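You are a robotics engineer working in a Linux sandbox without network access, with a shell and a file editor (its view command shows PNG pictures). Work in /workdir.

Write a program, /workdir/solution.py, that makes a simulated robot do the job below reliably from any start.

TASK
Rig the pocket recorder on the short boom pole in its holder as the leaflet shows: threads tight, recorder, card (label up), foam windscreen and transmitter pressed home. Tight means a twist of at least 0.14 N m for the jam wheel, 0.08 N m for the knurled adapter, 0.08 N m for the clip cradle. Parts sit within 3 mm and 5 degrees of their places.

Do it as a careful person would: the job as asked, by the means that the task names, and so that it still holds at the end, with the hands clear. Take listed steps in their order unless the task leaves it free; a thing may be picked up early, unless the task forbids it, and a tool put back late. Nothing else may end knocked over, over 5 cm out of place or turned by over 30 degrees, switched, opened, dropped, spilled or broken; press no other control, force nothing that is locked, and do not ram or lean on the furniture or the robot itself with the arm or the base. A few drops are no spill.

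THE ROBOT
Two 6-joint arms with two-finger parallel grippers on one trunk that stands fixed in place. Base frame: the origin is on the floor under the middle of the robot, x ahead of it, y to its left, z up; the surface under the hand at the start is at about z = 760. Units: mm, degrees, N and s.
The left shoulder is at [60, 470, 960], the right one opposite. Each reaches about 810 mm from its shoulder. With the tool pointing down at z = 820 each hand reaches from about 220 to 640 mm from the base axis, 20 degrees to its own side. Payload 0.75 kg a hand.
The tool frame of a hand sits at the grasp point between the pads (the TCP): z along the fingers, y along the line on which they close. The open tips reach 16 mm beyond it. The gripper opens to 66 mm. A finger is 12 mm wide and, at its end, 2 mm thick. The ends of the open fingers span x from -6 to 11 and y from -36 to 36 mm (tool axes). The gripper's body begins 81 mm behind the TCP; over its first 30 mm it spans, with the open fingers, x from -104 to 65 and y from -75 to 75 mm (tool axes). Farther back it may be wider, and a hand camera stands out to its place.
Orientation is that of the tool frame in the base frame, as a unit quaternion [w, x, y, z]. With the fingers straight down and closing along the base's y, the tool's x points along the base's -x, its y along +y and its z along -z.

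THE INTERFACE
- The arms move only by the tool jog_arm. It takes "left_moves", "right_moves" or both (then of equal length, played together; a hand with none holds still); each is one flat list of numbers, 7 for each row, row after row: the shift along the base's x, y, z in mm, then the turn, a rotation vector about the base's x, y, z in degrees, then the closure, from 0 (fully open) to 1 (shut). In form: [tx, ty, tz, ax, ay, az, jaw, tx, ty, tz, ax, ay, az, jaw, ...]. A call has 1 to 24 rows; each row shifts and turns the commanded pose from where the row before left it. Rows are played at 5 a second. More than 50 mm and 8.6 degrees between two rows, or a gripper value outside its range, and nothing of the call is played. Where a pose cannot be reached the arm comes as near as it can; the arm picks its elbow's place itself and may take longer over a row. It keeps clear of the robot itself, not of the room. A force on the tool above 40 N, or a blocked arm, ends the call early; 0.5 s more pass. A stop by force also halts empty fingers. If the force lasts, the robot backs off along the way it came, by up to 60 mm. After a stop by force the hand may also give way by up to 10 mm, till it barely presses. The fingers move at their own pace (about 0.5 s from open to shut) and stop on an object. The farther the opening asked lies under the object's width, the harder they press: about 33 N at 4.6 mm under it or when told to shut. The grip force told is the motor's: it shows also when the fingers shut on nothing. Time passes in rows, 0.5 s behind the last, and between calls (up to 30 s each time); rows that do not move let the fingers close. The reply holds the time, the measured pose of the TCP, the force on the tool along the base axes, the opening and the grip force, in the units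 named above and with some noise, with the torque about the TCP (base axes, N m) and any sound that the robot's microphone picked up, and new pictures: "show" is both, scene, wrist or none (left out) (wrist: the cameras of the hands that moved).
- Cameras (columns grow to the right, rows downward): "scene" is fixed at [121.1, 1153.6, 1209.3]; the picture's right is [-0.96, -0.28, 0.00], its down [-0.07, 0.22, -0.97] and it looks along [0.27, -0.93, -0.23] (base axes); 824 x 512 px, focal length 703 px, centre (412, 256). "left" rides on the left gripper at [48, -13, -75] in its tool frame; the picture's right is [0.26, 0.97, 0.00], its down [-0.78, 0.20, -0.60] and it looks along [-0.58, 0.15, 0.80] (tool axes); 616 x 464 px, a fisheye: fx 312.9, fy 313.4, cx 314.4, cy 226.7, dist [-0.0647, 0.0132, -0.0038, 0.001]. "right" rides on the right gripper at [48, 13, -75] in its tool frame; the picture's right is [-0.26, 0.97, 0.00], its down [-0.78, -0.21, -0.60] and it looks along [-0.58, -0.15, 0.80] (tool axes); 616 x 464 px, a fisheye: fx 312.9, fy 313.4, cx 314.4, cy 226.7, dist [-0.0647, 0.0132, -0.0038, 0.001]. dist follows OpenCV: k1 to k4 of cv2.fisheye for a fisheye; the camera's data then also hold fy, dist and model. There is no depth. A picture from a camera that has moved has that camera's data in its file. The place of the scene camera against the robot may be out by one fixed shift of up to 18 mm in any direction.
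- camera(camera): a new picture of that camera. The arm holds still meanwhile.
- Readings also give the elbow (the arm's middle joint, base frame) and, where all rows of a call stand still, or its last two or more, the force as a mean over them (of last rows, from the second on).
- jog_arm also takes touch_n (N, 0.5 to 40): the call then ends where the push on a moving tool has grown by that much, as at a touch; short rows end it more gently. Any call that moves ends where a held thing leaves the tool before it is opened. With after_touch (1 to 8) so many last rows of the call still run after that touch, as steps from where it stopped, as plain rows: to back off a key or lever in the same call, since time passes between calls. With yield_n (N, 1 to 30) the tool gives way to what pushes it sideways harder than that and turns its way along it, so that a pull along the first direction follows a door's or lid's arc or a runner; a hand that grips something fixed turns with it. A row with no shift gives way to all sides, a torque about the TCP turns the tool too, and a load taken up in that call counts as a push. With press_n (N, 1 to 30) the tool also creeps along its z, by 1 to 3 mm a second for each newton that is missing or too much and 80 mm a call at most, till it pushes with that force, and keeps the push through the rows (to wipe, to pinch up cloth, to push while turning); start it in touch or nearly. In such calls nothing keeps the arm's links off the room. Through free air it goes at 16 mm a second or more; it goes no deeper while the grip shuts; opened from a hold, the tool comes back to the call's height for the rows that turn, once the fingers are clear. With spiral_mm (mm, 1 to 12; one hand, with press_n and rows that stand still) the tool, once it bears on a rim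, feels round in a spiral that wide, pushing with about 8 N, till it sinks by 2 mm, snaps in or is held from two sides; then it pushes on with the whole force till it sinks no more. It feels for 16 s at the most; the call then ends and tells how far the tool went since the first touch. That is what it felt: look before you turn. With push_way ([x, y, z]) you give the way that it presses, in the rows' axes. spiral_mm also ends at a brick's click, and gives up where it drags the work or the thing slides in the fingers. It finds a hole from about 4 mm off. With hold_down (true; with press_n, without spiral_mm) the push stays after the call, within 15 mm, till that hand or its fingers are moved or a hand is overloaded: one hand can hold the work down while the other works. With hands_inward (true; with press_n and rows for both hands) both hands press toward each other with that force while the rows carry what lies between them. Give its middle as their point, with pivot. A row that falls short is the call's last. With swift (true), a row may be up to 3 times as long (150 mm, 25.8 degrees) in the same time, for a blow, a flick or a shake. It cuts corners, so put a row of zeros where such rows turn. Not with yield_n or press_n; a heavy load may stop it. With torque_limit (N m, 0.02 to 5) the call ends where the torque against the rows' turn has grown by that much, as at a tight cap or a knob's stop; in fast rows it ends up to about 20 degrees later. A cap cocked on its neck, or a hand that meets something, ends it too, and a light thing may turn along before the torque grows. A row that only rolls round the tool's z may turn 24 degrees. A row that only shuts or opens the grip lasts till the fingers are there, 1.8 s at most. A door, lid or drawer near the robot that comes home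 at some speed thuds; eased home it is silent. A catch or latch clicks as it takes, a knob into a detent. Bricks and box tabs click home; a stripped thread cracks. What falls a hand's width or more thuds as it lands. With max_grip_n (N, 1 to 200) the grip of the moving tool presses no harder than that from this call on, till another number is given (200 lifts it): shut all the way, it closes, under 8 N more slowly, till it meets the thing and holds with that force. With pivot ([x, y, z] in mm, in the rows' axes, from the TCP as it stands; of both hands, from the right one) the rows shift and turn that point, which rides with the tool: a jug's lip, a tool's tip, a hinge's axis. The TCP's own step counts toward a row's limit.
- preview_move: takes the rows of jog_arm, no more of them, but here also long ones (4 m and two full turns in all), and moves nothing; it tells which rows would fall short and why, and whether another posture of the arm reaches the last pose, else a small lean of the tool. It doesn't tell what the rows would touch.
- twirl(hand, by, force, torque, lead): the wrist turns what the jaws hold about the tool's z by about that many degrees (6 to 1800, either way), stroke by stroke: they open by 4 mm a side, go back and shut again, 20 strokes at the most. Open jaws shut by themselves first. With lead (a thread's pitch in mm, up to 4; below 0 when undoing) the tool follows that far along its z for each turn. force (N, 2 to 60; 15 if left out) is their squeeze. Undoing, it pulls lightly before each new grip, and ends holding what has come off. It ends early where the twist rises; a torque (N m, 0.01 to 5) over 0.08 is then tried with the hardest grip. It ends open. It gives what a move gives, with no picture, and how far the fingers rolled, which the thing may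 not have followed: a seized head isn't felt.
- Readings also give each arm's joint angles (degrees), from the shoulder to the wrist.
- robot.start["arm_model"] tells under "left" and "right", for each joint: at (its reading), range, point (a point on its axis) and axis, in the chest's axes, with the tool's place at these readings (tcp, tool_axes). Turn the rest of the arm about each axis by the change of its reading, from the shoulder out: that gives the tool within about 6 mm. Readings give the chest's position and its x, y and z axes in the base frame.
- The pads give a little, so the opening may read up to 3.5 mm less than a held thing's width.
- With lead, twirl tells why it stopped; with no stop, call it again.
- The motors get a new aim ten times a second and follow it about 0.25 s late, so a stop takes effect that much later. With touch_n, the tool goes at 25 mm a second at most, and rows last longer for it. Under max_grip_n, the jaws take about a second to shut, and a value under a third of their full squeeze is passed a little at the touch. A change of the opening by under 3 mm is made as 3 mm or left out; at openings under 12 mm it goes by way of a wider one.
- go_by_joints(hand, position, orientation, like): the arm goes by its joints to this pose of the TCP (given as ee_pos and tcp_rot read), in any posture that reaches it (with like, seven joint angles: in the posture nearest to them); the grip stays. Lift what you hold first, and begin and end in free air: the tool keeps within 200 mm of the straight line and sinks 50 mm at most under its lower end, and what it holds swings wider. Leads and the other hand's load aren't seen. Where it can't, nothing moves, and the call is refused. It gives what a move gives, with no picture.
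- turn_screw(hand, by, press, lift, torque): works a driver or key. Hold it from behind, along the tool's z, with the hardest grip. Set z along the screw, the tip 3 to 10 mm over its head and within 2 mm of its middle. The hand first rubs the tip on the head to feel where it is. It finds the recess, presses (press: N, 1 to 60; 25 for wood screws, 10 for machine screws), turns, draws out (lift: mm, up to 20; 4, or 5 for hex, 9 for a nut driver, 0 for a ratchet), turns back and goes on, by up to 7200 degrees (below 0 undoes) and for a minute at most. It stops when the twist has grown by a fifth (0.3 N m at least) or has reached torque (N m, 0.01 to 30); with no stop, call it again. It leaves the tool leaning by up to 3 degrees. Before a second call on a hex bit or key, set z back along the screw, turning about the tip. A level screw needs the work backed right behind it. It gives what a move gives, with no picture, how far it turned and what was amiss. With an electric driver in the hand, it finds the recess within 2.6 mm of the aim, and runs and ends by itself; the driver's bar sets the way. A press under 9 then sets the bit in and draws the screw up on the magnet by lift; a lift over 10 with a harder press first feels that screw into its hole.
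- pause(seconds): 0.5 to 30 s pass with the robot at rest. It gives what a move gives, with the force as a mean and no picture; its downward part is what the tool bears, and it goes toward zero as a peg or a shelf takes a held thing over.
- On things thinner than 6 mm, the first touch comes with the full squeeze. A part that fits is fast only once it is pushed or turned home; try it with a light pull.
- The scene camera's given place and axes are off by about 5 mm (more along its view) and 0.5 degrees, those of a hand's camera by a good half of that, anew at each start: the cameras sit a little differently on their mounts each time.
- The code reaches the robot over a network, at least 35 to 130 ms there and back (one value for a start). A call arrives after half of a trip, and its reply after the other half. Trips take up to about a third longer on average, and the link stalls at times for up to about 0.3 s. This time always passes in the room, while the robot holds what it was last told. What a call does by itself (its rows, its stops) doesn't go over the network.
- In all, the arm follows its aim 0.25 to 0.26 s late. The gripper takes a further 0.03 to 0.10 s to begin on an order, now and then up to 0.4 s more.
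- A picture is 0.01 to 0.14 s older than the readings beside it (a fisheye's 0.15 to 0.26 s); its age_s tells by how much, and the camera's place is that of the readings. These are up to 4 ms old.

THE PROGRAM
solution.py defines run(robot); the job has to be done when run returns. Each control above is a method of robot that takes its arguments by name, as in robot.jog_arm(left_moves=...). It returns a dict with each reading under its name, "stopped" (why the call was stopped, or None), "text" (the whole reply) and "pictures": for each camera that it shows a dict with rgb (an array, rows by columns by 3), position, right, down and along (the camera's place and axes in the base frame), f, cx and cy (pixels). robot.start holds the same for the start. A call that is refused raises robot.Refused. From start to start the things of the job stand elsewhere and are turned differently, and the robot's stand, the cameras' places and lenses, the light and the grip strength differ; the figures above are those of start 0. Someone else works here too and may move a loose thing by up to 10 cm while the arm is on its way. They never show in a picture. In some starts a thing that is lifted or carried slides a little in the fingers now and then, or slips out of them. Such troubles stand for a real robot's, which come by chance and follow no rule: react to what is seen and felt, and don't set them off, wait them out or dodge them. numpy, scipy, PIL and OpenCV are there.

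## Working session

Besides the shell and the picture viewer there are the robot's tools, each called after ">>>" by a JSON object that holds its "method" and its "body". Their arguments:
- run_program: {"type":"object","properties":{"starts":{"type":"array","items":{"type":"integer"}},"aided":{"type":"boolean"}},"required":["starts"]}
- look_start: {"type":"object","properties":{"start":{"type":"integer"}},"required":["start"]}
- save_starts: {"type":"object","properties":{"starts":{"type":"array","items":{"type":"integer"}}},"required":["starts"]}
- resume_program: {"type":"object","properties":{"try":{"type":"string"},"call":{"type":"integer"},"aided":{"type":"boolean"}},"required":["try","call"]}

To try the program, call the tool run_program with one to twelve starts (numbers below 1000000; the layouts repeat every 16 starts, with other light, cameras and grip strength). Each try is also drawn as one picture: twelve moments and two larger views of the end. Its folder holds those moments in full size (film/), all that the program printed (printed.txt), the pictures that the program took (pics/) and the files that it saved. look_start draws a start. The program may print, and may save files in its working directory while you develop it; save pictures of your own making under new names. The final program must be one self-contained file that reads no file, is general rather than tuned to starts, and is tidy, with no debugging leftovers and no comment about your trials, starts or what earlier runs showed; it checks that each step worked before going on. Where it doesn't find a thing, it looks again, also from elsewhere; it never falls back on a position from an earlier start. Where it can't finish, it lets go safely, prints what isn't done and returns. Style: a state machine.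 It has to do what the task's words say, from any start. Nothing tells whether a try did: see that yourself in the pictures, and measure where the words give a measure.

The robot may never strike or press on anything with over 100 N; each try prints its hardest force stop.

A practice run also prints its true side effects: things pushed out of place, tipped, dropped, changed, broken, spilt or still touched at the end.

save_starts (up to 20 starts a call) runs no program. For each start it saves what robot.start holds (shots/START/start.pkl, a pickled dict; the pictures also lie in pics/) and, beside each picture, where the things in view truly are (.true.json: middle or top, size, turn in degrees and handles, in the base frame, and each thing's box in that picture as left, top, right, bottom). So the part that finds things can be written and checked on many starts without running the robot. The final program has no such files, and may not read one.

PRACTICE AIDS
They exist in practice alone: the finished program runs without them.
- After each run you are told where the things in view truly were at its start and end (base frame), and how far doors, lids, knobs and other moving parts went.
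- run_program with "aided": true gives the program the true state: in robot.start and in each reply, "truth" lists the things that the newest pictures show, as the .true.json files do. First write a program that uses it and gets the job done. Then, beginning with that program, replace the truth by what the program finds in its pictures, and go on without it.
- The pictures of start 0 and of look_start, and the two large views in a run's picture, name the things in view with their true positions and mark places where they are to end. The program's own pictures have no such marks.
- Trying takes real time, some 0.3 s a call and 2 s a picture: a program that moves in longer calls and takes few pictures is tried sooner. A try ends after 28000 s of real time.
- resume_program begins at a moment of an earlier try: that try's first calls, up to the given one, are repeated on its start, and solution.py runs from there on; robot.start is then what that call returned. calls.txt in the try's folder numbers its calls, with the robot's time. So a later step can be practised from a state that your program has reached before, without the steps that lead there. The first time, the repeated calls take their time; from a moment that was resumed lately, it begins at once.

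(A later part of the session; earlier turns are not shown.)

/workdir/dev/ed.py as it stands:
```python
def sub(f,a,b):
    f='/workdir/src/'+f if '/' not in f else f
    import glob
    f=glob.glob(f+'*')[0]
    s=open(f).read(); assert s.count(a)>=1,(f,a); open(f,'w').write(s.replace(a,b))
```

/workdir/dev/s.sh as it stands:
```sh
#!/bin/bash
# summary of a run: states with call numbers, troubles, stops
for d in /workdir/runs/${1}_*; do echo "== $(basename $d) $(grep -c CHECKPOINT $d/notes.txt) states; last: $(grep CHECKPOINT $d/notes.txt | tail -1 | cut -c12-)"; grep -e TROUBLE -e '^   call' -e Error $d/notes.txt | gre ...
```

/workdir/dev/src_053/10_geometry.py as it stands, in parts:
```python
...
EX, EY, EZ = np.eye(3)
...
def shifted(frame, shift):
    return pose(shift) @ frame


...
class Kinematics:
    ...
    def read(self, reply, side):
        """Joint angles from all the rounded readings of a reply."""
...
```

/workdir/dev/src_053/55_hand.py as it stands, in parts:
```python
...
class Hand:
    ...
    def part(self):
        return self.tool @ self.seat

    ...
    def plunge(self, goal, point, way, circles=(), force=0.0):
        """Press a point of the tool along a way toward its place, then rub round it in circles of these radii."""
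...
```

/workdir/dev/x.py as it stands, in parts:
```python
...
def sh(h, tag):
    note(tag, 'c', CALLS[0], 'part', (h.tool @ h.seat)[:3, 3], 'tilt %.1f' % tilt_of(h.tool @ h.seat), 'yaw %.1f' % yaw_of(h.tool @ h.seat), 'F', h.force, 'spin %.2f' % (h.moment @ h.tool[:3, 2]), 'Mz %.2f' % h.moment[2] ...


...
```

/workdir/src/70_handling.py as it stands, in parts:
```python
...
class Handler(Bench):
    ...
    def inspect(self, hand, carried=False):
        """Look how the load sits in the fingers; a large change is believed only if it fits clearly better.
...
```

```bash
cd /workdir/dev; for r in ../runs/05[0-5]_start*; do n=$(basename $r); y=$(grep -a "TRUE clip cradle" $r/printed.txt | sed -n 2p | awk '{print $(NF-1)}'); echo "== $n end $y"; grep -aE "^(seated|turned|pulled) c" $r/printed.txt | tail -3 | sed 's/  */ /g'; done | head -220
```

```text
== 050_start42 end 
== 050_start46 end 
== 051_start0 end 
== 051_start11 end 
== 051_start2 end 
== 051_start4 end 
== 051_start42 end 
== 051_start46 end 
== 051_start5 end 
== 051_start9 end 
== 052_start48 end 
== 052_start49 end 
== 052_start50 end 
== 052_start51 end 
== 052_start52 end 
== 052_start53 end 
== 052_start54 end 
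== 052_start55 end 
== 052_start56 end 
== 052_start57 end 
== 053_start49 end 
== 053_start50 end 
== 053_start52 end 
== 053_start58 end 
== 053_start59 end 
== 053_start60 end 
== 053_start61 end 
== 053_start62 end 
== 053_start63 end 
== 053_start64 end 
== 053_start65 end 
== 053_start67 end 
== 054_start68 end 
== 054_start69 end 
== 054_start70 end 
== 054_start71 end 
== 054_start72 end 
== 054_start73 end 
== 054_start74 end 
== 054_start75 end 
== 055_start72 end 
== 055_start76 end 
== 055_start77 end 
== 055_start78 end 
== 055_start79 end 
== 055_start80 end 
== 055_start81 end 
== 055_start82 end 
== 055_start83 end 
== 055_start84 end 
== 055_start85 end 
== 055_start86 end 
```

```bash
cd /workdir/dev; cat n.sh y.sh; ls ../runs/055_start85; for r in ../runs/04[5-9]_start* ../runs/05[0-5]_start*; do n=$(basename $r); [ -f $r/notes.txt ] || continue; y=$(grep -a "TRUE clip cradle" $r/notes.txt | sed -n 2,3p | awk '{print $(NF-1)}' | tr '\n' ' '); k=$(grep -acE "^pulled c" $r/notes.txt); [ $k -gt 0 ] || continue; echo "$n n=$k end $y $(grep -aE "^(turned|pulled) c" $r/notes.txt | tail -2 | sed 's/  */ /g; s/part//; s/gap.*//; s/^\(.\)[a-z]* c [0-9]*/\1/' | tr '\n' ' ')"; done
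```

```text
#!/bin/bash
d=/workdir/runs/$1; [ -d $d ] || d=$(ls -d /workdir/runs/${1:-}* | tail -1)
grep -v -e '^look.*True' -e tight/ $d/notes.txt | sed 's/np.float64//g;s/None//;s/  */ /g;s/ spin.*gap/ gap/' | cut -c1-${2:-150}
#!/bin/bash
# thread catch summary
for d in /workdir/runs/${1}_*; do r=$(basename $d); echo $r adapter $(./n.sh $r 170 | grep 'TRUE knurled' | awk '{print $(NF-1)}') cradle $(./n.sh $r 170 | grep 'TRUE clip' | awk '{print $(NF-1)}') turned $(./n.sh $r 170 | grep -c '^turned'); done
calls.txt
film
film.png
log.pkl
notes.txt
pics
printed.txt
reads.pkl
solution.py
state_0.pkl
state_1000.pkl
state_102.pkl
state_1026.pkl
state_1092.pkl
state_1154.pkl
state_255.pkl
state_376.pkl
state_39.pkl
state_565.pkl
state_643.pkl
state_761.pkl
state_820.pkl
state_859.pkl
state_885.pkl
state_928.pkl
state_955.pkl
045_start17 n=3 end 120.0 -180.0  t  [ 75.7 0.1 116.8] tilt 0.8 yaw 120.5 F [7.6 6.3 0.3] spin -0.16 Mz 0.03  p  [ 75.7 0.5 118.7] tilt 0.4 yaw 120.1 F [11.2 11.6 -5. ] spin -0.05 Mz -0.09  
045_start18 n=3 end -180.0 -180.0  t  [ 75.2 0.8 117.6] tilt 0.5 yaw 119.9 F [-7.4 -9.1 2.8] spin -0.01 Mz 0.06  p  [ 74.3 0.2 118.2] tilt 0.5 yaw 119.0 F [ 8.6 9.3 -8.4] spin 0.08 Mz 0.00  
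045_start19 n=3 end 180.0 -180.0  t  [ 74.2 -0.7 117. ] tilt 0.1 yaw 120.2 F [4.3 3.2 4.7] spin -0.09 Mz 0.07  p  [ 74.3 -0.5 117.1] tilt 0.4 yaw 120.2 F [ 9.9 7.8 -6.5] spin -0.01 Mz -0.03  
045_start20 n=3 end -180.0 -179.0  t  [ 76.4 1.4 118.1] tilt 0.2 yaw 120.0 F [-5.8 -7.9 6. ] spin -0.02 Mz 0.08  p  [ 75.8 0.7 118.6] tilt 1.1 yaw 119.6 F [ 5. 5.6 -8. ] spin 0.02 Mz -0.05  
045_start21 n=3 end 179.0 179.0  t  [ 75.9 1.1 117.2] tilt 0.7 yaw 120.1 F [-4.8 -6. 2.2] spin -0.03 Mz 0.09  p  [ 75.3 0.7 118.1] tilt 0.3 yaw 119.7 F [ 6.5 7.2 -7.2] spin 0.04 Mz 0.07  
045_start22 n=3 end -180.0 -180.0  t  [ 74. -0.6 116.9] tilt 0.1 yaw 120.5 F [5.2 3.5 4. ] spin -0.04 Mz 0.04  p  [ 75.4 0.3 118.7] tilt 0.6 yaw 120.1 F [10.8 9. -6.4] spin -0.03 Mz -0.02  
045_start23 n=3 end 180.0 -180.0  t  [ 76.9 1. 117. ] tilt 0.6 yaw 119.8 F [-8.4 -8.9 6.5] spin -0.13 Mz 0.15  p  [ 76. 0.8 117.7] tilt 0.8 yaw 119.8 F [ 6.6 6.8 -6.7] spin -0.03 Mz 0.05  
045_start24 n=3 end -180.0 -180.0  t  [ 74.8 -1.5 117.4] tilt 0.2 yaw 119.6 F [-14.2 11.3 0.3] spin 0.04 Mz -0.08  p  [ 74.1 -0.7 117.2] tilt 0.7 yaw 119.9 F [ 2. -1.2 -9.4] spin 0.01 Mz -0.03  
048_start28 n=2 end  t  [73.5 -1.2 99.9] tilt 0.4 yaw 75.2 F [-8.3 -3.9 4.8] spin -0.06 Mz 0.06  p  [ 73.8 -0.7 100.2] tilt 0.3 yaw 75.2 F [10.7 7.1 -7. ] spin -0.01 Mz 0.01  
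049_start32 n=3 end 180.0 -178.0  t  [ 75.7 1.5 117.7] tilt 0.2 yaw 119.8 F [-0.5 -0.6 -3.4] spin 0.01 Mz 0.08  p  [ 75.4 1.3 118.6] tilt 0.6 yaw 119.6 F [10.5 7.7 -7.2] spin 0.07 Mz 0.00  
049_start41 n=3 end -180.0 -180.0  t  [ 74.7 -0.6 115.9] tilt 0.2 yaw 120.2 F [-3.5 -3. 3.8] spin -0.08 Mz 0.08  p  [ 74.3 -0.5 117. ] tilt 0.5 yaw 120.4 F [11.1 8.5 -6.3] spin 0.04 Mz -0.03  
049_start42 n=3 end 166.0 166.0  t  [ 75. -0.5 116.8] tilt 0.1 yaw 120.1 F [ 3.1 2.7 13.4] spin -0.08 Mz 0.08  p  [ 74.5 -0.4 117.2] tilt 0.2 yaw 120.3 F [ 2.7 3. -9.4] spin -0.04 Mz 0.04  
049_start43 n=3 end 179.0 179.0  t  [ 73.8 0.1 117.5] tilt 0.3 yaw 120.0 F [4.5 2.7 3.8] spin 0.01 Mz 0.05  p  [ 73.8 -0.1 117.2] tilt 0.5 yaw 119.5 F [ 3. 1.4 -13.2] spin 0.01 Mz 0.07  
049_start44 n=3 end 180.0 180.0  t  [ 74.1 -1.2 115.9] tilt 0.4 yaw 120.2 F [-8. -5. 1.4] spin -0.11 Mz 0.10  p  [ 73.9 -0.8 117. ] tilt 0.0 yaw 120.4 F [ 3.2 1.3 -11.7] spin -0.04 Mz 0.03  
049_start45 n=3 end -180.0 -180.0  t  [ 76.7 1.5 117.9] tilt 0.8 yaw 120.0 F [1.8 1.4 3.1] spin -0.08 Mz 0.09  p  [ 76. 0.8 118.6] tilt 1.3 yaw 120.1 F [ 4.2 3.6 -10.7] spin -0.03 Mz 0.04  
049_start46 n=3 end 165.0 166.0  t  [ 75.7 0.8 117.9] tilt 0.6 yaw 120.1 F [-4. -6.4 3.4] spin -0.03 Mz 0.05  p  [ 75.1 0.5 118.4] tilt 0.2 yaw 120.0 F [ 8.8 8.8 -7.1] spin 0.05 Mz -0.05  
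049_start47 n=3 end 180.0 -180.0  t  [ 76.5 0.3 117.3] tilt 0.4 yaw 120.1 F [ 0.1 0.7 11.1] spin -0.08 Mz 0.11  p  [ 75.9 0.4 118.6] tilt 0.6 yaw 120.1 F [ -5.2 -4. -16.9] spin -0.00 Mz 0.00  
051_start0 n=3 end 147.0 119.0  t  [ 75.1 1.1 117.9] tilt 0.2 yaw 169.7 F [8.5 3.3 4.7] spin 0.12 Mz 0.05  p  [ 74.7 0.8 118.4] tilt 0.7 yaw 169.8 F [ 2.3 2.8 -11.2] spin -0.08 Mz 0.10  
051_start11 n=3 end 180.0  t  [ 75.2 -0.9 117.5] tilt 0.3 yaw 169.9 F [-4.2 -1.8 6.9] spin -0.05 Mz 0.07  p  [ 74.8 -0.7 117.8] tilt 0.5 yaw 169.6 F [ 9.1 5.7 -9. ] spin -0.05 Mz 0.04  
051_start2 n=3 end 180.0  t  [ 74.5 0.6 117.8] tilt 0.6 yaw 170.8 F [3.8 3.3 4.4] spin -0.28 Mz 0.04  p  [ 74.5 -0. 118.2] tilt 0.5 yaw 171.2 F [ 7.5 7.9 -6.2] spin -0.24 Mz -0.07  
051_start4 n=3 end 120.0 -180.0  t  [ 75.3 -0.1 117.2] tilt 0.2 yaw 170.3 F [6.2 5.9 5. ] spin -0.07 Mz 0.05  p  [ 75.4 -0.5 117.5] tilt 0.6 yaw 170.2 F [ 7.1 8.1 -7.3] spin -0.15 Mz 0.14  
051_start42 n=3 end 180.0  t  [ 75.4 -0.8 116.8] tilt 0.4 yaw 169.7 F [-5.9 -5.8 4.2] spin -0.09 Mz 0.08  p  [ 75.1 -1. 117. ] tilt 0.9 yaw 169.5 F [ 6.8 6.4 -8.5] spin -0.02 Mz 0.02  
051_start46 n=4 end -180.0  t  [ 75.7 0.8 117.8] tilt 0.3 yaw 170.0 F [6.1 2.8 4.8] spin -0.13 Mz 0.11  p  [ 75.4 0.7 118.2] tilt 0.8 yaw 169.9 F [ 9.9 7.3 -6. ] spin -0.16 Mz 0.14  
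051_start5 n=5 end 165.0  t  [ 75.6 1.5 117.3] tilt 0.3 yaw 170.6 F [6.9 4.7 4.7] spin -0.07 Mz 0.08  p  [ 74.8 1.1 120.2] tilt 0.4 yaw 170.6 F [ 6.4 5.6 -2.1] spin 0.09 Mz -0.12  
051_start9 n=5 end -179.0  t  [ 75.5 -0.2 116.2] tilt 0.3 yaw 119.8 F [-3.1 -2.3 7.4] spin -0.11 Mz 0.11  p  [ 75.3 -0. 117.1] tilt 0.6 yaw 119.8 F [ 3.3 2.9 -10.5] spin 0.02 Mz -0.02  
052_start48 n=5 end 180.0 180.0  t  [ 75. 0.8 117.2] tilt 0.1 yaw 170.3 F [5.7 2.5 5.3] spin -0.16 Mz 0.09  p  [ 75. 0.5 117.8] tilt 0.6 yaw 170.4 F [ 2.4 2.1 -7.6] spin -0.17 Mz 0.08  
052_start49 n=3 end -180.0 -180.0  t  [ 75.4 0.1 116.9] tilt 0.1 yaw 170.2 F [6. 4.5 5.9] spin -0.16 Mz 0.10  p  [ 75.2 -0.8 117.1] tilt 0.6 yaw 170.2 F [ 2.8 3.1 -9.6] spin -0.07 Mz -0.03  
052_start50 n=3 end -180.0 -179.0  t  [ 74.4 0.6 117.6] tilt 0.5 yaw 169.9 F [7.3 5. 4.9] spin -0.03 Mz 0.07  p  [ 74.3 0.4 118.1] tilt 0.9 yaw 170.0 F [ 4.1 6.1 -7.1] spin -0.01 Mz 0.00  
052_start51 n=3 end 180.0 180.0  t  [ 74.8 -2. 117.1] tilt 0.0 yaw 170.1 F [4.8 2.4 6.6] spin -0.01 Mz 0.07  p  [ 74.8 -1.1 116.9] tilt 0.7 yaw 170.0 F [10.3 7.2 -6.4] spin -0.02 Mz 0.04  
052_start52 n=3 end -180.0 -180.0  t  [ 75.1 0.9 117.1] tilt 0.1 yaw 170.2 F [3.8 3.2 6.4] spin -0.00 Mz 0.03  p  [ 74.8 0.2 118.7] tilt 0.3 yaw 170.9 F [ -1.2 1.4 -14.7] spin -0.26 Mz 0.03  
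052_start53 n=4 end 180.0 180.0  t  [ 74.6 0.6 116.9] tilt 0.3 yaw 170.4 F [5.7 3.1 5.9] spin -0.07 Mz 0.10  p  [ 74.5 0.1 117.6] tilt 0.4 yaw 170.6 F [ 1.1 3. -8. ] spin -0.15 Mz -0.05  
052_start54 n=3 end -180.0 -180.0  t  [ 75.3 -0.8 117.3] tilt 0.1 yaw 170.3 F [2. 0.5 4.2] spin -0.03 Mz 0.06  p  [ 75.1 -0.7 117.4] tilt 0.3 yaw 170.1 F [ 1. -0.1 -12. ] spin -0.08 Mz 0.04  
052_start55 n=3 end -180.0 -179.0  t  [ 75.1 1.8 118. ] tilt 0.2 yaw 169.6 F [6. 4.4 4.8] spin 0.14 Mz 0.09  p  [ 74.9 1.4 118.7] tilt 0.4 yaw 169.6 F [ 9.7 8.5 -5.9] spin 0.01 Mz 0.00  
052_start56 n=3 end 180.0 180.0  t  [ 73.4 0.8 118.8] tilt 0.2 yaw 169.6 F [-5.8 5. 7.3] spin -0.01 Mz 0.06  p  [ 73.5 0.6 119.5] tilt 0.7 yaw 169.7 F [ 13.5 -10.7 -4.1] spin 0.02 Mz 0.00  
052_start57 n=3 end 180.0 180.0  t  [ 75. -1.9 116.4] tilt 0.1 yaw 169.8 F [-5. -4.6 3.8] spin -0.11 Mz 0.11  p  [ 75. -1.3 116.7] tilt 1.1 yaw 169.5 F [10.3 8.4 -6.6] spin -0.02 Mz 0.02  
053_start49 n=3 end 120.0 180.0  t  [ 76.6 -0.2 116.8] tilt 0.2 yaw 170.3 F [-0.6 -1.2 3.3] spin -0.18 Mz 0.04  p  [ 76.3 -0.6 117.2] tilt 0.3 yaw 170.5 F [ 1.9 2.2 -8.6] spin -0.10 Mz -0.03  
053_start50 n=5 end 180.0 180.0  t  [ 75.1 0.7 117.6] tilt 0.4 yaw 170.1 F [4.2 1.9 5. ] spin 0.00 Mz 0.03  p  [ 74.8 0.6 118.4] tilt 0.3 yaw 170.0 F [ 8.3 7.3 -5.3] spin -0.00 Mz 0.08  
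053_start52 n=3 end -180.0 -180.0  t  [ 75.7 1.2 116.8] tilt 0.4 yaw 170.4 F [5.8 5.2 5.4] spin -0.02 Mz 0.05  p  [ 75.3 0.7 118.6] tilt 0.1 yaw 170.8 F [ 3.3 4.1 -10.7] spin -0.10 Mz 0.07  
053_start58 n=3 end 179.0 179.0  t  [ 75.8 0.6 117.2] tilt 0.1 yaw 169.9 F [-7.1 -9.1 5.2] spin -0.06 Mz 0.02  p  [ 75.9 1.5 117.1] tilt 0.7 yaw 169.3 F [ 3.3 1.9 -12.3] spin -0.10 Mz 0.10  
053_start59 n=3 end 179.0 180.0  t  [ 75.1 -0.3 117.3] tilt 0.1 yaw 170.1 F [ 1.7 0.6 14. ] spin 0.00 Mz 0.04  p  [ 74.9 -0.5 117.6] tilt 0.3 yaw 170.1 F [ 8.9 5.9 -9.7] spin -0.07 Mz 0.07  
053_start60 n=3 end -180.0 -180.0  t  [ 75. -1.1 116. ] tilt 0.1 yaw 169.9 F [-5.9 -3.6 4.4] spin -0.09 Mz 0.09  p  [ 74.7 -1.2 116.3] tilt 1.1 yaw 169.8 F [ 8.1 5. -8.2] spin -0.01 Mz 0.01  
053_start61 n=4 end 178.0 178.0  t  [ 75. 1.5 117.3] tilt 0.3 yaw 170.0 F [-5.7 -5.3 5.5] spin -0.07 Mz 0.07  p  [ 74.9 1.8 117.5] tilt 0.3 yaw 169.7 F [ 4.5 3.5 -10.2] spin -0.06 Mz 0.06  
053_start62 n=3 end -180.0 -180.0  t  [ 74.7 0.8 117.7] tilt 0.3 yaw 170.0 F [4.6 2.6 4.9] spin -0.16 Mz 0.12  p  [ 74.9 0.9 118.2] tilt 0.9 yaw 170.0 F [ 9.1 8.6 -6.5] spin -0.17 Mz 0.12  
053_start63 n=3 end 180.0 180.0  t  [ 76.2 -1. 116.4] tilt 0.2 yaw 170.1 F [-8.2 -5.5 6.1] spin -0.04 Mz 0.04  p  [ 75.6 -0.9 116.4] tilt 1.3 yaw 169.9 F [ 6.5 5.4 -9.5] spin -0.01 Mz 0.01  
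053_start64 n=4 end -180.0 -180.0  t  [ 76.4 0.9 117.3] tilt 0.6 yaw 170.0 F [7. 2.6 5.9] spin -0.15 Mz 0.11  p  [ 76. 0.8 118.3] tilt 0.4 yaw 170.0 F [ 9.2 6.6 -5.8] spin -0.01 Mz 0.00  
053_start65 n=3 end -180.0 -180.0  t  [ 76.3 1.5 118.5] tilt 0.4 yaw 169.8 F [6.6 5.7 4.3] spin -0.05 Mz 0.10  p  [ 75.9 1.1 119.1] tilt 0.5 yaw 169.7 F [10.5 8.4 -8.3] spin -0.13 Mz 0.13  
053_start67 n=3 end 180.0 180.0  t  [ 73.9 -1.7 117.4] tilt 0.1 yaw 169.8 F [5.8 4. 4.6] spin -0.05 Mz 0.07  p  [ 74.1 -1.1 117.3] tilt 0.4 yaw 169.5 F [ 1.9 1.4 -11.8] spin -0.04 Mz 0.02  
054_start68 n=3 end 120.0 -180.0  t  [ 76.5 2.5 118.5] tilt 0.4 yaw 169.7 F [6. 4.2 5.1] spin 0.06 Mz 0.09  p  [ 76.2 1.3 119. ] tilt 1.0 yaw 169.8 F [ 6. 6.3 -8. ] spin -0.01 Mz 0.00  
054_start69 n=3 end -179.0 -179.0  t  [ 75. 0.5 117. ] tilt 0.7 yaw 170.1 F [8.4 8.1 2. ] spin -0.29 Mz 0.22  p  [ 74.8 0.4 117.6] tilt 0.6 yaw 170.0 F [13.9 12.4 -5.6] spin -0.06 Mz 0.09  
054_start70 n=3 end 180.0 180.0  t  [ 74.5 -1. 117.1] tilt 0.1 yaw 169.9 F [ 1. -1. 2.5] spin -0.12 Mz 0.09  p  [ 74.6 -0.8 117. ] tilt 0.7 yaw 169.9 F [ 7.5 5.6 -8.1] spin -0.05 Mz 0.03  
054_start71 n=3 end 180.0 180.0  t  [ 75.8 1.2 117.1] tilt 0.5 yaw 170.4 F [5.9 3.1 4.5] spin -0.02 Mz 0.09  p  [ 75.6 0.7 117.9] tilt 0.8 yaw 170.5 F [ 8.2 6.5 -6.5] spin -0.04 Mz 0.06  
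054_start72 n=3 end 179.0 179.0  t  [ 72.3 0. 119. ] tilt 0.4 yaw 170.2 F [-6.2 4.6 -3.1] spin -0.16 Mz 0.21  p  [ 71.8 -0.3 119.6] tilt 0.6 yaw 170.2 F [ 6.5 -5.2 -7.8] spin 0.01 Mz -0.01  
054_start73 n=3 end 180.0 180.0  t  [ 74.6 -1.3 116.2] tilt 0.1 yaw 170.2 F [-4.3 -2.2 6.7] spin -0.02 Mz 0.02  p  [ 74.3 -1.2 116.6] tilt 0.9 yaw 170.0 F [ 6.5 4.9 -8.8] spin -0.01 Mz -0.01  
054_start74 n=3 end 180.0 180.0  t  [ 75.8 -0.4 116.5] tilt 0.1 yaw 169.9 F [-7.9 -7.4 4.4] spin -0.06 Mz 0.06  p  [ 75.6 -0.7 116.8] tilt 0.6 yaw 169.8 F [ 5. 4.5 -6.7] spin -0.03 Mz 0.03  
054_start75 n=3 end 179.0 179.0  t  [ 75. -0.6 117.3] tilt 0.2 yaw 169.9 F [-10.4 -7.5 5.8] spin 0.06 Mz -0.03  p  [ 74.9 -0.7 117.5] tilt 0.4 yaw 169.9 F [ 5. 4.4 -10. ] spin -0.06 Mz 0.06  
055_start72 n=3 end 179.0 179.0  t  [ 75.9 -0.1 118.9] tilt 0.2 yaw 169.6 F [-4.2 4.2 8.6] spin 0.09 Mz -0.04  p  [ 75.4 -1.5 117.9] tilt 0.4 yaw 169.4 F [ 7.3 -7.5 -6.8] spin -0.01 Mz -0.03  
055_start76 n=3 end 121.0 180.0  t  [ 74.3 0.2 117.4] tilt 0.1 yaw 170.0 F [-5.6 -3.7 4.8] spin 0.06 Mz -0.05  p  [ 74. 0.1 117.9] tilt 0.3 yaw 170.0 F [ 8.4 6.1 -6.9] spin 0.07 Mz -0.07  
055_start77 n=3 end 180.0 180.0  t  [ 75. -0.9 117.2] tilt 0.3 yaw 169.9 F [-5.5 -6.9 5.4] spin -0.06 Mz 0.04  p  [ 74.5 -0.8 117.5] tilt 0.7 yaw 169.8 F [ 2.3 1.5 -10.1] spin -0.03 Mz 0.04  
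055_start78 n=3 end 179.0 179.0  t  [ 75.5 1.5 118.6] tilt 0.4 yaw 169.7 F [6.1 3.4 6.3] spin -0.02 Mz 0.10  p  [ 75.2 1.2 119.1] tilt 0.6 yaw 169.5 F [ 6.6 4.3 -6.2] spin -0.08 Mz 0.09  
055_start79 n=4 end 179.0 179.0  t  [ 75.5 -0.7 116.4] tilt 0.0 yaw 170.2 F [-4.1 -3.4 2.9] spin -0.07 Mz 0.08  p  [ 75.2 -1. 116.7] tilt 0.9 yaw 170.2 F [ 6.6 4.7 -10.3] spin -0.01 Mz 0.01  
055_start80 n=4 end -180.0 -180.0  t  [ 74.8 0.6 117.3] tilt 0.4 yaw 170.3 F [4.2 1.7 4.6] spin -0.15 Mz 0.09  p  [ 74.8 0.3 117.8] tilt 0.7 yaw 170.4 F [11. 7.5 -6.8] spin -0.06 Mz 0.03  
055_start81 n=4 end 180.0 180.0  t  [ 76.1 0.3 116.6] tilt 0.2 yaw 170.5 F [-1.4 -0.4 4.3] spin -0.10 Mz 0.12  p  [ 76.3 0.1 117.5] tilt 0.8 yaw 170.5 F [ 3.8 3.4 -5.9] spin 0.01 Mz -0.02  
055_start82 n=6 end 179.0 179.0  t  [ 74.8 0.4 117.6] tilt 0.5 yaw 170.2 F [7.9 5. 3.8] spin -0.18 Mz 0.09  p  [ 74.4 -0.2 118.5] tilt 0.4 yaw 170.4 F [ 8.5 8.3 -8.3] spin -0.18 Mz -0.05  
055_start83 n=3 end -180.0 -180.0  t  [ 75.2 1.6 118.5] tilt 0.5 yaw 170.0 F [6. 1.9 7.1] spin 0.00 Mz 0.08  p  [ 75.1 0.8 118.9] tilt 0.7 yaw 170.3 F [ 8.1 5.4 -8.5] spin -0.01 Mz 0.05  
055_start84 n=3 end 180.0 180.0  t  [ 75.3 0.1 117. ] tilt 0.2 yaw 170.0 F [4.1 3.6 5.7] spin 0.01 Mz 0.07  p  [ 75.2 -0.4 117.4] tilt 0.3 yaw 169.9 F [ 7.5 8.7 -6.7] spin -0.04 Mz 0.06  
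055_start85 n=3 end 166.0 166.0  t  [ 74.9 1.5 117.3] tilt 0.5 yaw 170.1 F [6.5 4.6 5.7] spin -0.03 Mz 0.10  p  [ 74.9 0.6 118.4] tilt 0.5 yaw 170.0 F [ 6.4 5.9 -2.5] spin 0.01 Mz -0.06  
055_start86 n=3 end -180.0 -180.0  t  [ 75.4 -0.4 117.4] tilt 0.3 yaw 170.2 F [4.8 2. 4.7] spin -0.06 Mz 0.07  p  [ 75.3 -0.9 117.3] tilt 0.7 yaw 170.1 F [ 3.4 2.8 -12.6] spin -0.15 Mz 0.00  
```

```bash
cd /workdir/dev; python - <<'E'
import glob,re
for r in sorted(glob.glob('/workdir/runs/05[1-5]_start*')):
    try: L=open(r+'/notes.txt').read().split('\n')
    except: continue
    t=None
    for i,l in enumerate(L):
        m=re.match(r'(turned|pulled) (\w) (\d+) part \[(.*?)\].*F \[(.*?)\]',l)
        if not m: continue
        z=float(m[4].split()[2]); F=float(m[5].split()[2])
        if m[1]=='turned': t=(z,F)
        else:
            nxt=[x for x in L[i+1:i+6] if x.startswith(('over','CHECKPOINT'))]
            again=bool(nxt) and nxt[0].startswith('over')
            if again or F>-6 or z-t[0]>1.4: print(r.split('/')[-1],m[2],'AGAIN' if again else 'ok   ',t,z,round(z-t[0],1),F)
E
```

```text
051_start46 c AGAIN (117.8, 5.6) 122.7 4.9 -3.4
051_start5 c AGAIN (117.6, 5.1) 125.5 7.9 -1.3
051_start5 c AGAIN (117.3, 4.8) 123.3 6.0 -1.8
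051_start5 c ok    (117.3, 4.7) 120.2 2.9 -2.1
051_start9 c AGAIN (116.6, 8.2) 121.9 5.3 -1.5
051_start9 c AGAIN (116.6, 6.1) 121.7 5.1 -2.9
052_start48 c ok    (92.0, 6.3) 92.6 0.6 -5.3
052_start48 c AGAIN (117.5, 5.6) 120.4 2.9 -2.7
052_start48 c AGAIN (117.4, 4.9) 122.2 4.8 -3.6
052_start50 c ok    (100.0, 4.4) 100.3 0.3 -4.4
052_start52 c ok    (117.1, 6.4) 118.7 1.6 -14.7
052_start53 c AGAIN (117.8, 5.6) 121.4 3.6 -3.1
052_start55 c ok    (118.0, 4.8) 118.7 0.7 -5.9
052_start56 c ok    (118.8, 7.3) 119.5 0.7 -4.1
053_start49 c ok    (91.3, 5.6) 91.5 0.2 -4.8
053_start50 c AGAIN (117.6, 5.7) 120.9 3.3 -1.7
053_start50 c AGAIN (117.5, 5.8) 121.3 3.8 -1.9
053_start50 c ok    (117.6, 5.0) 118.4 0.8 -5.3
053_start52 c ok    (116.8, 5.4) 118.6 1.8 -10.7
053_start60 c ok    (90.6, 5.2) 92.1 1.5 -6.5
053_start61 c AGAIN (101.3, 8.7) 103.4 2.1 -2.3
053_start64 c AGAIN (117.8, 4.4) 121.9 4.1 -2.6
053_start64 c ok    (117.3, 5.9) 118.3 1.0 -5.8
054_start68 c ok    (91.8, 6.2) 92.2 0.4 -5.8
054_start68 c ok    (99.6, 6.6) 99.8 0.2 -4.5
054_start69 c ok    (117.0, 2.0) 117.6 0.6 -5.6
054_start71 c ok    (91.6, 6.8) 92.0 0.4 -4.3
054_start71 c ok    (99.3, 4.9) 99.8 0.5 -5.1
055_start72 c ok    (91.5, 7.1) 93.0 1.5 -6.0
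055_start72 c ok    (99.9, 6.7) 102.5 2.6 -9.6
055_start78 c ok    (100.0, 6.6) 101.8 1.8 -2.9
055_start79 c AGAIN (116.8, 3.3) 122.3 5.5 -2.9
055_start80 c AGAIN (117.4, 5.2) 121.5 4.1 -1.4
055_start81 c AGAIN (116.7, 6.3) 120.5 3.8 -0.8
055_start81 c ok    (116.6, 4.3) 117.5 0.9 -5.9
055_start82 c ok    (92.0, 9.1) 92.6 0.6 -2.9
055_start82 c AGAIN (118.0, 5.0) 123.0 5.0 -3.9
055_start82 c AGAIN (117.6, 5.1) 120.5 2.9 -3.6
055_start82 c AGAIN (119.2, 4.3) 126.2 7.0 -2.4
055_start84 c ok    (91.9, 6.8) 92.4 0.5 -4.8
055_start85 c ok    (91.8, 4.6) 92.3 0.5 -5.3
055_start85 c ok    (117.3, 5.7) 118.4 1.1 -2.5
```

```bash
cd /workdir/dev; cat ed.py; cat > e.py <<'E'
from ed import sub
sub('80','''                hand.plunge(shifted(hand.tool, 7.0 * EZ), hand.seat[:3, 3], EZ)
                self.inspect(hand)
                sh(hand, 'pulled')
''','''                for pull in (7.0, 11.0):
                    hand.plunge(shifted(hand.tool, pull * EZ), hand.seat[:3, 3], EZ)
                    self.inspect(hand)
                    sh(hand, 'pulled')
                    if hand.force[2] < -4.5 or hand.part[2, 3] > low + 2.5:
                        break
''')
E
python e.py; ./s.sh 055; ./n.sh 055_start72 200 | awk '/CHECKPOINT.*card/{p=1} /CHECKPOINT.*transmitter/{p=0} p' | grep -v '^inspect\|^sight' | head -150
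```

```text
def sub(f,a,b):
    f='/workdir/src/'+f if '/' not in f else f
    import glob
    f=glob.glob(f+'*')[0]
    s=open(f).read(); assert s.count(a)>=1,(f,a); open(f,'w').write(s.replace(a,b))
== 055_start72 20 states; last: 1289 leave the rig tight t=2017
TROUBLE 819 press the card home the card is not home 
TROUBLE 978 set on the foam the foam did not go into its place 
TROUBLE 1114 set in the transmitter the transmitter is no longer where it was 
== 055_start76 17 states; last: 960 leave the rig tight t=1505
TROUBLE 445 start the cradle the cradle has slid in the fingers 
== 055_start77 18 states; last: 1048 leave the rig tight t=1663
TROUBLE 54 start the wheel the wheel is no longer where it was 
   call 309 jog_arm stopped in row 6 (right hand): the held thing left the tool
TROUBLE 310 start the adapter the adapter slipped out of the fingers 
== 055_start78 16 states; last: 1027 leave the rig tight t=1525
== 055_start79 16 states; last: 980 leave the rig tight t=1452
== 055_start80 18 states; last: 1106 leave the rig tight t=1687
TROUBLE 867 press the card home the card is not home 
== 055_start81 16 states; last: 952 leave the rig tight t=1409
== 055_start82 16 states; last: 1320 leave the rig tight t=2173
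== 055_start83 16 states; last: 967 leave the rig tight t=1578
== 055_start84 16 states; last: 906 leave the rig tight t=1350
== 055_start85 17 states; last: 1154 leave the rig tight t=1832
TROUBLE 805 set in the recorder the recorder has slid in the fingers 
== 055_start86 17 states; last: 988 leave the rig tight t=1556
TROUBLE 827 set in the transmitter the transmitter is no longer where it was 
CHECKPOINT 743 set in the card t=1143
find card 240 (array([ -75.3, -281.3, 3.1]), array([0., 0., 1.]), 0.54, 'TRUTH [-0.2 -0.5 1.1] tilt 1/0')
squarely 0.7
front 0.6285714285714286
plan card right grip [-0.3 0. -1. ] [-1. -0. 0.3] 2.1 direct 
refit card [0.4 0.5 0.1 0.1 0.2 0.1] 0.73 1.0 TRUTH [-0.6 -0.1 0.3] tilt 0/0
take card [-1. 0.5 -0.7 0.2 0.1 0. ] [0.1 1.9 2.2]
near 778 [-0.1 1.1 26.1 0.5 0.8 -0.3] F [ 0.8 1.4 -0.7] 0.7
enter 0 0 779 [ 1.1 -0.9 25.9 0.2 0.6 -0. ] F [ 0.8 1.6 -0.7] 0.7
enter 0.45 0 780 [ 0.4 -0.1 26.2 0.4 0.7 0.1] F [-1.6 -3. 0.6] 0.7
enter 1.5 0 781 [ 3. -0. 23.7 0.3 0.2 0. ] F [-1.3 -2.7 -0.4] 0.7
enter 1.5 0 782 [ 2.6 -0.2 20.9 0.4 0.6 0.1] F [ 0.8 3.3 -0.5] 0.7
enter 1.5 0 783 [ 2.3 -0.3 19.3 0.1 -0.1 0.5] F [-6.4 -9.4 2.6] 0.7
 TRUE recorder card [448.0, 65.0, 919.0] 89.0 89
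CHECKPOINT 786 press the card home t=1208
press 0.75 787 16.7 [-0. -0.9 -0.6] F [-2.8 -2.9 1.7] 0.7
press 0.75 788 15.2 [-0. -1. -0.7] F [-2.4 -3.9 -1.1] 0.7
press 0.75 789 13.5 [-0. -1.2 -0.6] F [-2.3 -3.2 3.2] 0.7
press 0.75 790 11.5 [-0. -1. -0.9] F [-4.1 -6.6 0.3] 0.7
press 0.75 791 9.1 [-0. -1.2 -0.5] F [-4.5 -5.5 2.7] 0.7
press 0.75 792 7.9 [-0. -1.3 -0.4] F [-3.5 -2.1 -0.1] 0.7
press 0.75 793 5.6 [-0. -1.2 -1. ] F [-4.1 -7.6 -0.2] 0.7
press 0.75 794 4.5 [-0. -1.4 -0.6] F [-3.6 -0.9 2.1] 0.7
press 0.75 795 3.8 [-0. -1.5 -0.7] F [-2.2 1.4 -1.8] 0.7
press 0.75 796 3.6 [-0. -1.5 -0.6] F [-6. -9. 1.9] 0.7
press 1.75 797 3.3 [-0. -1.5 -0.9] F [-2.3 0. -1.2] 0.7
press 2.75 798 3.2 [-0. -1.1 -0.2] F [-4.4 -2.2 0.2] 0.7
press 3.75 799 1.8 [-0. -1.3 -0.5] F [-6.6 -7.6 2.7] 0.7
press 3.75 800 1.6 [-0. -1.1 -0.4] F [-2.3 4. -0.2] 0.7
press 4.75 801 1.0 [-0. -0.9 -0.3] F [-3.3 3.4 -0.5] 0.7
press 5.75 802 0.8 [-0. -0.9 -0.4] F [-2.1 8.7 -1.4] 0.7
press 6.75 803 -0.2 [-0. -0.5 -0.6] F [-4.9 1.2 -1.1] 0.7
press 6.75 804 -0.4 [-0. -0.5 -0.7] F [-5.9 0.7 0.7] 0.7
recorder [-0.6 -0.5 -0.3 -0.3 0.1 0. ] -178.5 0.7 stack [76.4 0.1] 0.44
fit card [ 0.2 0.9 4.8 -0.4 -0.4 -0.3] 0.67
TROUBLE 819 press the card home the card is not home 
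 TRUE clip cradle [490.0, 101.0, 902.0] -179.0 0
 TRUE recorder card [468.0, 66.0, 919.0] 91.0 90
CHECKPOINT 824 set in the card t=1268
crank left lean 25 left 42.08782126640142
crank 834 5 1.9 2.0 -0.2 -1.2 [-8.7 4.6 2.7]
crank 835 4 1.9 4.5 0.3 -1.0 [-2. -1.5 5.3]
crank 836 2 -0.1 4.5 0.1 -1.1 [-1.9 -2.7 2.4]
crank 837 2 0.4 7.0 0.2 -1.0 [-8.4 -2.2 6.8]
crank 838 1 0.3 9.5 0.4 -1.0 [-10.6 -1.2 8.3]
recorder [-0.8 -0.3 0. 0.1 0.3 -0. ] 179.7 0.7 stack [77. -0.3] 0.62
 TRUE recorder card [468.0, 67.0, 919.0] 89.0 90
CHECKPOINT 848 press the card home t=1306
recorder [-0.8 -0.6 0.1 0.3 0.5 -0. ] 179.6 0.72 stack [76.8 -0.2] 0.67
fit card [-0.1 -0.4 4.1 0.1 -0.2 -0. ] 0.82
touch right [1. 0.3 0. ] [ 0. 0. -1.] 5.393212743688755
look 102 call 865 right False [ 0.1 0.1 0.2 0. -0. -0. ]
refit card [ 0.4 0.4 0.1 -0.5 0.4 0.1] 0.78 0.51 TRUTH [-0.4 0. 0.7] tilt 90/90
touched [ 1.7 -1. 1. 0.3 0.5 -1.4] [-0.1 4.1 -0.4]
touched [ 1.7 0.8 2.4 0.4 0.4 -1.1] [-2.1 -2. -0.1]
press 0.75 872 5.7 [-0. -0.6 0.4] F [-4.9 -9. 2.6] 0.0
press 1.75 873 5.6 [-0. -0.8 0.6] F [-5.1 -4.4 1.7] 0.0
press 2.75 874 4.3 [-0. 0.3 0.8] F [-5.9 -7. 1.9] 0.0
press 2.75 875 3.3 [-0. 0.1 0.7] F [-6.3 -6.3 2.6] 0.0
 call 876 jog_arm ['heard: snap']
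press 2.75 876 1.8 [-0. -1. 0.5] F [-6.3 -7.8 2.5] 0.0
recorder [-0.6 -0.9 0.4 0. 0.2 -0. ] 179.8 0.61 stack [76.8 -0.7] 0.68
fit card [-0.5 -0.7 -0.2 0.4 -0.2 -0.5] 0.86
 TRUE clip cradle [491.0, 101.0, 902.0] 179.0 0
 TRUE recorder card [472.0, 66.0, 919.0] 90.0 90
CHECKPOINT 892 set on the foam t=1380
find foam 244 (array([ 50.4, -301.5, 21.5]), array([ 0., 1., -0.]), 0.69, 'TRUTH [-1.6 -0.4 0.4] tilt 90/90')
squarely 0.79
front 1.555646
plan foam right grip [ 0. -1. 0.] [ 0. -0. -1.] 58.0 relay (array([ 9. , -185.9, 21.2]), array([0., 1., 0.]))
refit foam [ 0.2 0.2 0. 0.6 -0.1 0.7] 0.82 1.0 TRUTH [-1.6 -0.3 0.3] tilt 91/90
take foam [-1.3 -0.5 -0.6 -0.3 -0.1 0. ] [-0.7 0.6 -1.1]
find foam 239 (array([ 8. , -185.5, 21.6]), array([-0., 1., -0.]), 0.62, 'TRUTH [-0.7 0.5 0.5] tilt 90/90')
squarely 0.67
front 0.9387193
plan foam right grip [ 0. -0.7 -0.7] [-0. 0.7 -0.7] 58.0 direct 
refit foam [-0.2 0.1 0.4 -0.3 0.9 0.5] 0.74 1.0 TRUTH [-0.5 0.1 0.8] tilt 90/90
take foam [ 0.1 0.6 -0.7 -0. 0.3 -0.1] [-4. -3. 2.2]
near 961 [-0.9 -2.1 32.1 -0. -1.3 0.6] F [ 5.9 4.7 -0.3] 57.2
enter 0 0 962 [-1.8 -2.7 31.1 0.4 -1.2 0.5] F [-3.2 -2.5 -1.2] 57.2
enter 0 0 963 [-0.9 -0.4 29. 1.2 -1.4 0.7] F [2.3 1.4 0.1] 57.2
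enter 0 0 964 [-1.4 -1.1 29.3 1.2 -1.3 0.7] F [ 0.7 -0.2 -1. ] 57.2
enter 0 0 965 [-1.1 -0.9 29.2 1.2 -1.4 0.8] F [-2.7 -2.1 -0.1] 57.2
enter 0 0 966 [ 0.5 -0.6 28.6 1.4 -1.7 1.1] F [3.9 1.8 0.3] 57.2
enter 0 1 967 [-1.1 -1. 27.9 1.8 -1.3 1.1] F [5.4 3.5 0.3] 57.2
enter 2.5 1 968 [-4.1 -1.2 25. 1.9 -1.1 1. ] F [-0.2 -1.3 -1.2] 57.2
enter 2.5 1 969 [-1.4 -1.5 24.4 2.2 -1.8 1.5] F [ 1.5 -2.8 1. ] 57.2
enter 2.5 1 970 [-0.5 -0.7 24.1 2.5 -2. 1.5] F [ 1.9 -0.8 -0.4] 57.2
enter 2.5 2 971 [-1.2 -0.9 23.7 2.6 -2.2 1.5] F [-0.4 -2.7 0.1] 57.2
enter 3.5 1 972 [-0.9 -1.3 23.5 2.7 -2.3 1.8] F [ 4.7 -0.7 1.5] 57.2
enter 3.5 0 973 [-0.6 -0.9 23.3 2.8 -2.5 1.9] F [ 3.5 -2.2 1.3] 57.2
TROUBLE 978 set on the foam the foam did not go into its place 
 TRUE foam windscreen [488.0, -28.0, 917.0] 180.0 90
CHECKPOINT 979 set on the foam t=1524
recorder [ 0.1 -1.3 0.5 -0.2 0.1 0. ] -176.4 0.72 stack [77. -0.6] 0.69
crank left lean 25 left 44.10849751266738
crank 1006 6 0.2 2.0 -0.9 0.4 [-9. 2.6 -1.2]
crank 1007 5 2.3 4.5 -0.8 0.5 [-9.4 3.4 -0.4]
crank 1008 3 0.8 4.5 -0.5 0.3 [-9.8 2.2 -2.1]
crank 1009 2 0.5 7.0 -0.5 0.4 [-11.1 0. -0.4]
crank 1010 2 0.2 9.5 -0.6 0.4 [-15. 0.9 -1.8]
recorder [-0.6 -1. -0.7 0.1 -0.3 0. ] 179.8 0.58 stack [77.4 -0.3] 0.58
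find foam 241 (array([ 59.9, -85.2, 21. ]), array([-0., 1., 0.]), 0.69, 'TRUTH [-0.4 1.4 0.2] tilt 89/90')
squarely 0.14
squarely 0.76
front 0.11376476
squarely -0.65
squarely 0.91
front -0.009167194
plan foam right grip [ 0. -0.7 -0.7] [-0. 0.7 -0.7] 58.0 direct 
refit foam [-0.1 0.4 0.1 0.5 0.6 0.2] 0.74 1.0 TRUTH [-0.3 1.2 0.4] tilt 89/90
take foam [ 1.5 1.2 -0.1 0.2 -0.3 -0.1] [ 2.1 1.5 -0.1]
near 1070 [-0.8 0. 32.5 0.3 -0.4 0.3] F [-3.7 -2.4 -0.1] 57.2
enter 0 0 1071 [ 1. 0.4 26.2 3.3 -1.4 0.6] F [3.8 2.9 1.1] 57.2
enter 0 0 1072 [-0.1 -0.7 27. 3. -0.9 0.8] F [-3.9 -3.2 -0.6] 57.2
enter 0.75 0 1073 [-0.2 0.5 26. 3.2 -0.9 0.8] F [-6.2 -4.9 -0.5] 57.2
enter 0.75 0 1074 [-0.4 0.7 25.8 3.2 -0.8 0.8] F [-3.4 -2.6 -0.5] 57.2
enter 2.5 0 1075 [-2.8 0.8 23.9 3. -0.6 0.8] F [-3.9 -4.5 -1.2] 57.2
enter 2.5 0 1076 [-1.2 0.3 22.4 2.8 -1.1 1.4] F [ 4.1 -0.4 1.5] 57.2
enter 2.5 0 1077 [-1.3 1. 17.2 0.1 -0.2 0.3] F [-6. -7.4 -0.8] 57.2
 TRUE foam windscreen [490.0, -7.0, 918.0] 180.0 89
CHECKPOINT 1080 press the foam home t=1685
press 1.25 1081 13.8 [ 1.1 -0. -0.7] F [-6.9 -6. 1. ] 57.2
press 1.25 1082 9.5 [ 1. -0. -0.9] F [-7.6 -7. -0.5] 57.2
press 1.25 1083 5.4 [ 0.9 -0. -1.6] F [-7.2 -6.2 -0.9] 57.2
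press 1.25 1084 1.2 [ 0.6 -0. -1.3] F [-7.9 -8.5 -0.2] 57.2
press 1.25 1085 1.0 [-0.2 -0. -1. ] F [-3.5 -5.4 2.3] 57.2
press 2.35 1086 0.8 [ 0. -0. -1.1] F [-0.9 -5.4 2.9] 57.2
 call 1087 jog_arm ['heard: snap']
press 3.45 1087 -0.1 [ 0.2 -0. -1.1] F [-2.8 -8.1 2.5] 57.2
recorder [-0.5 -1.1 -0.2 -0.2 -0.1 -0. ] -179.9 0.67 stack [77.3 -0.2] 0.59
fit foam [-0.3 0.8 0. -0.7 -0.3 -0.4] 0.62
 TRUE clip cradle [491.0, 101.0, 902.0] 179.0 0
 TRUE foam windscreen [491.0, 10.0, 918.0] 180.0 90
```

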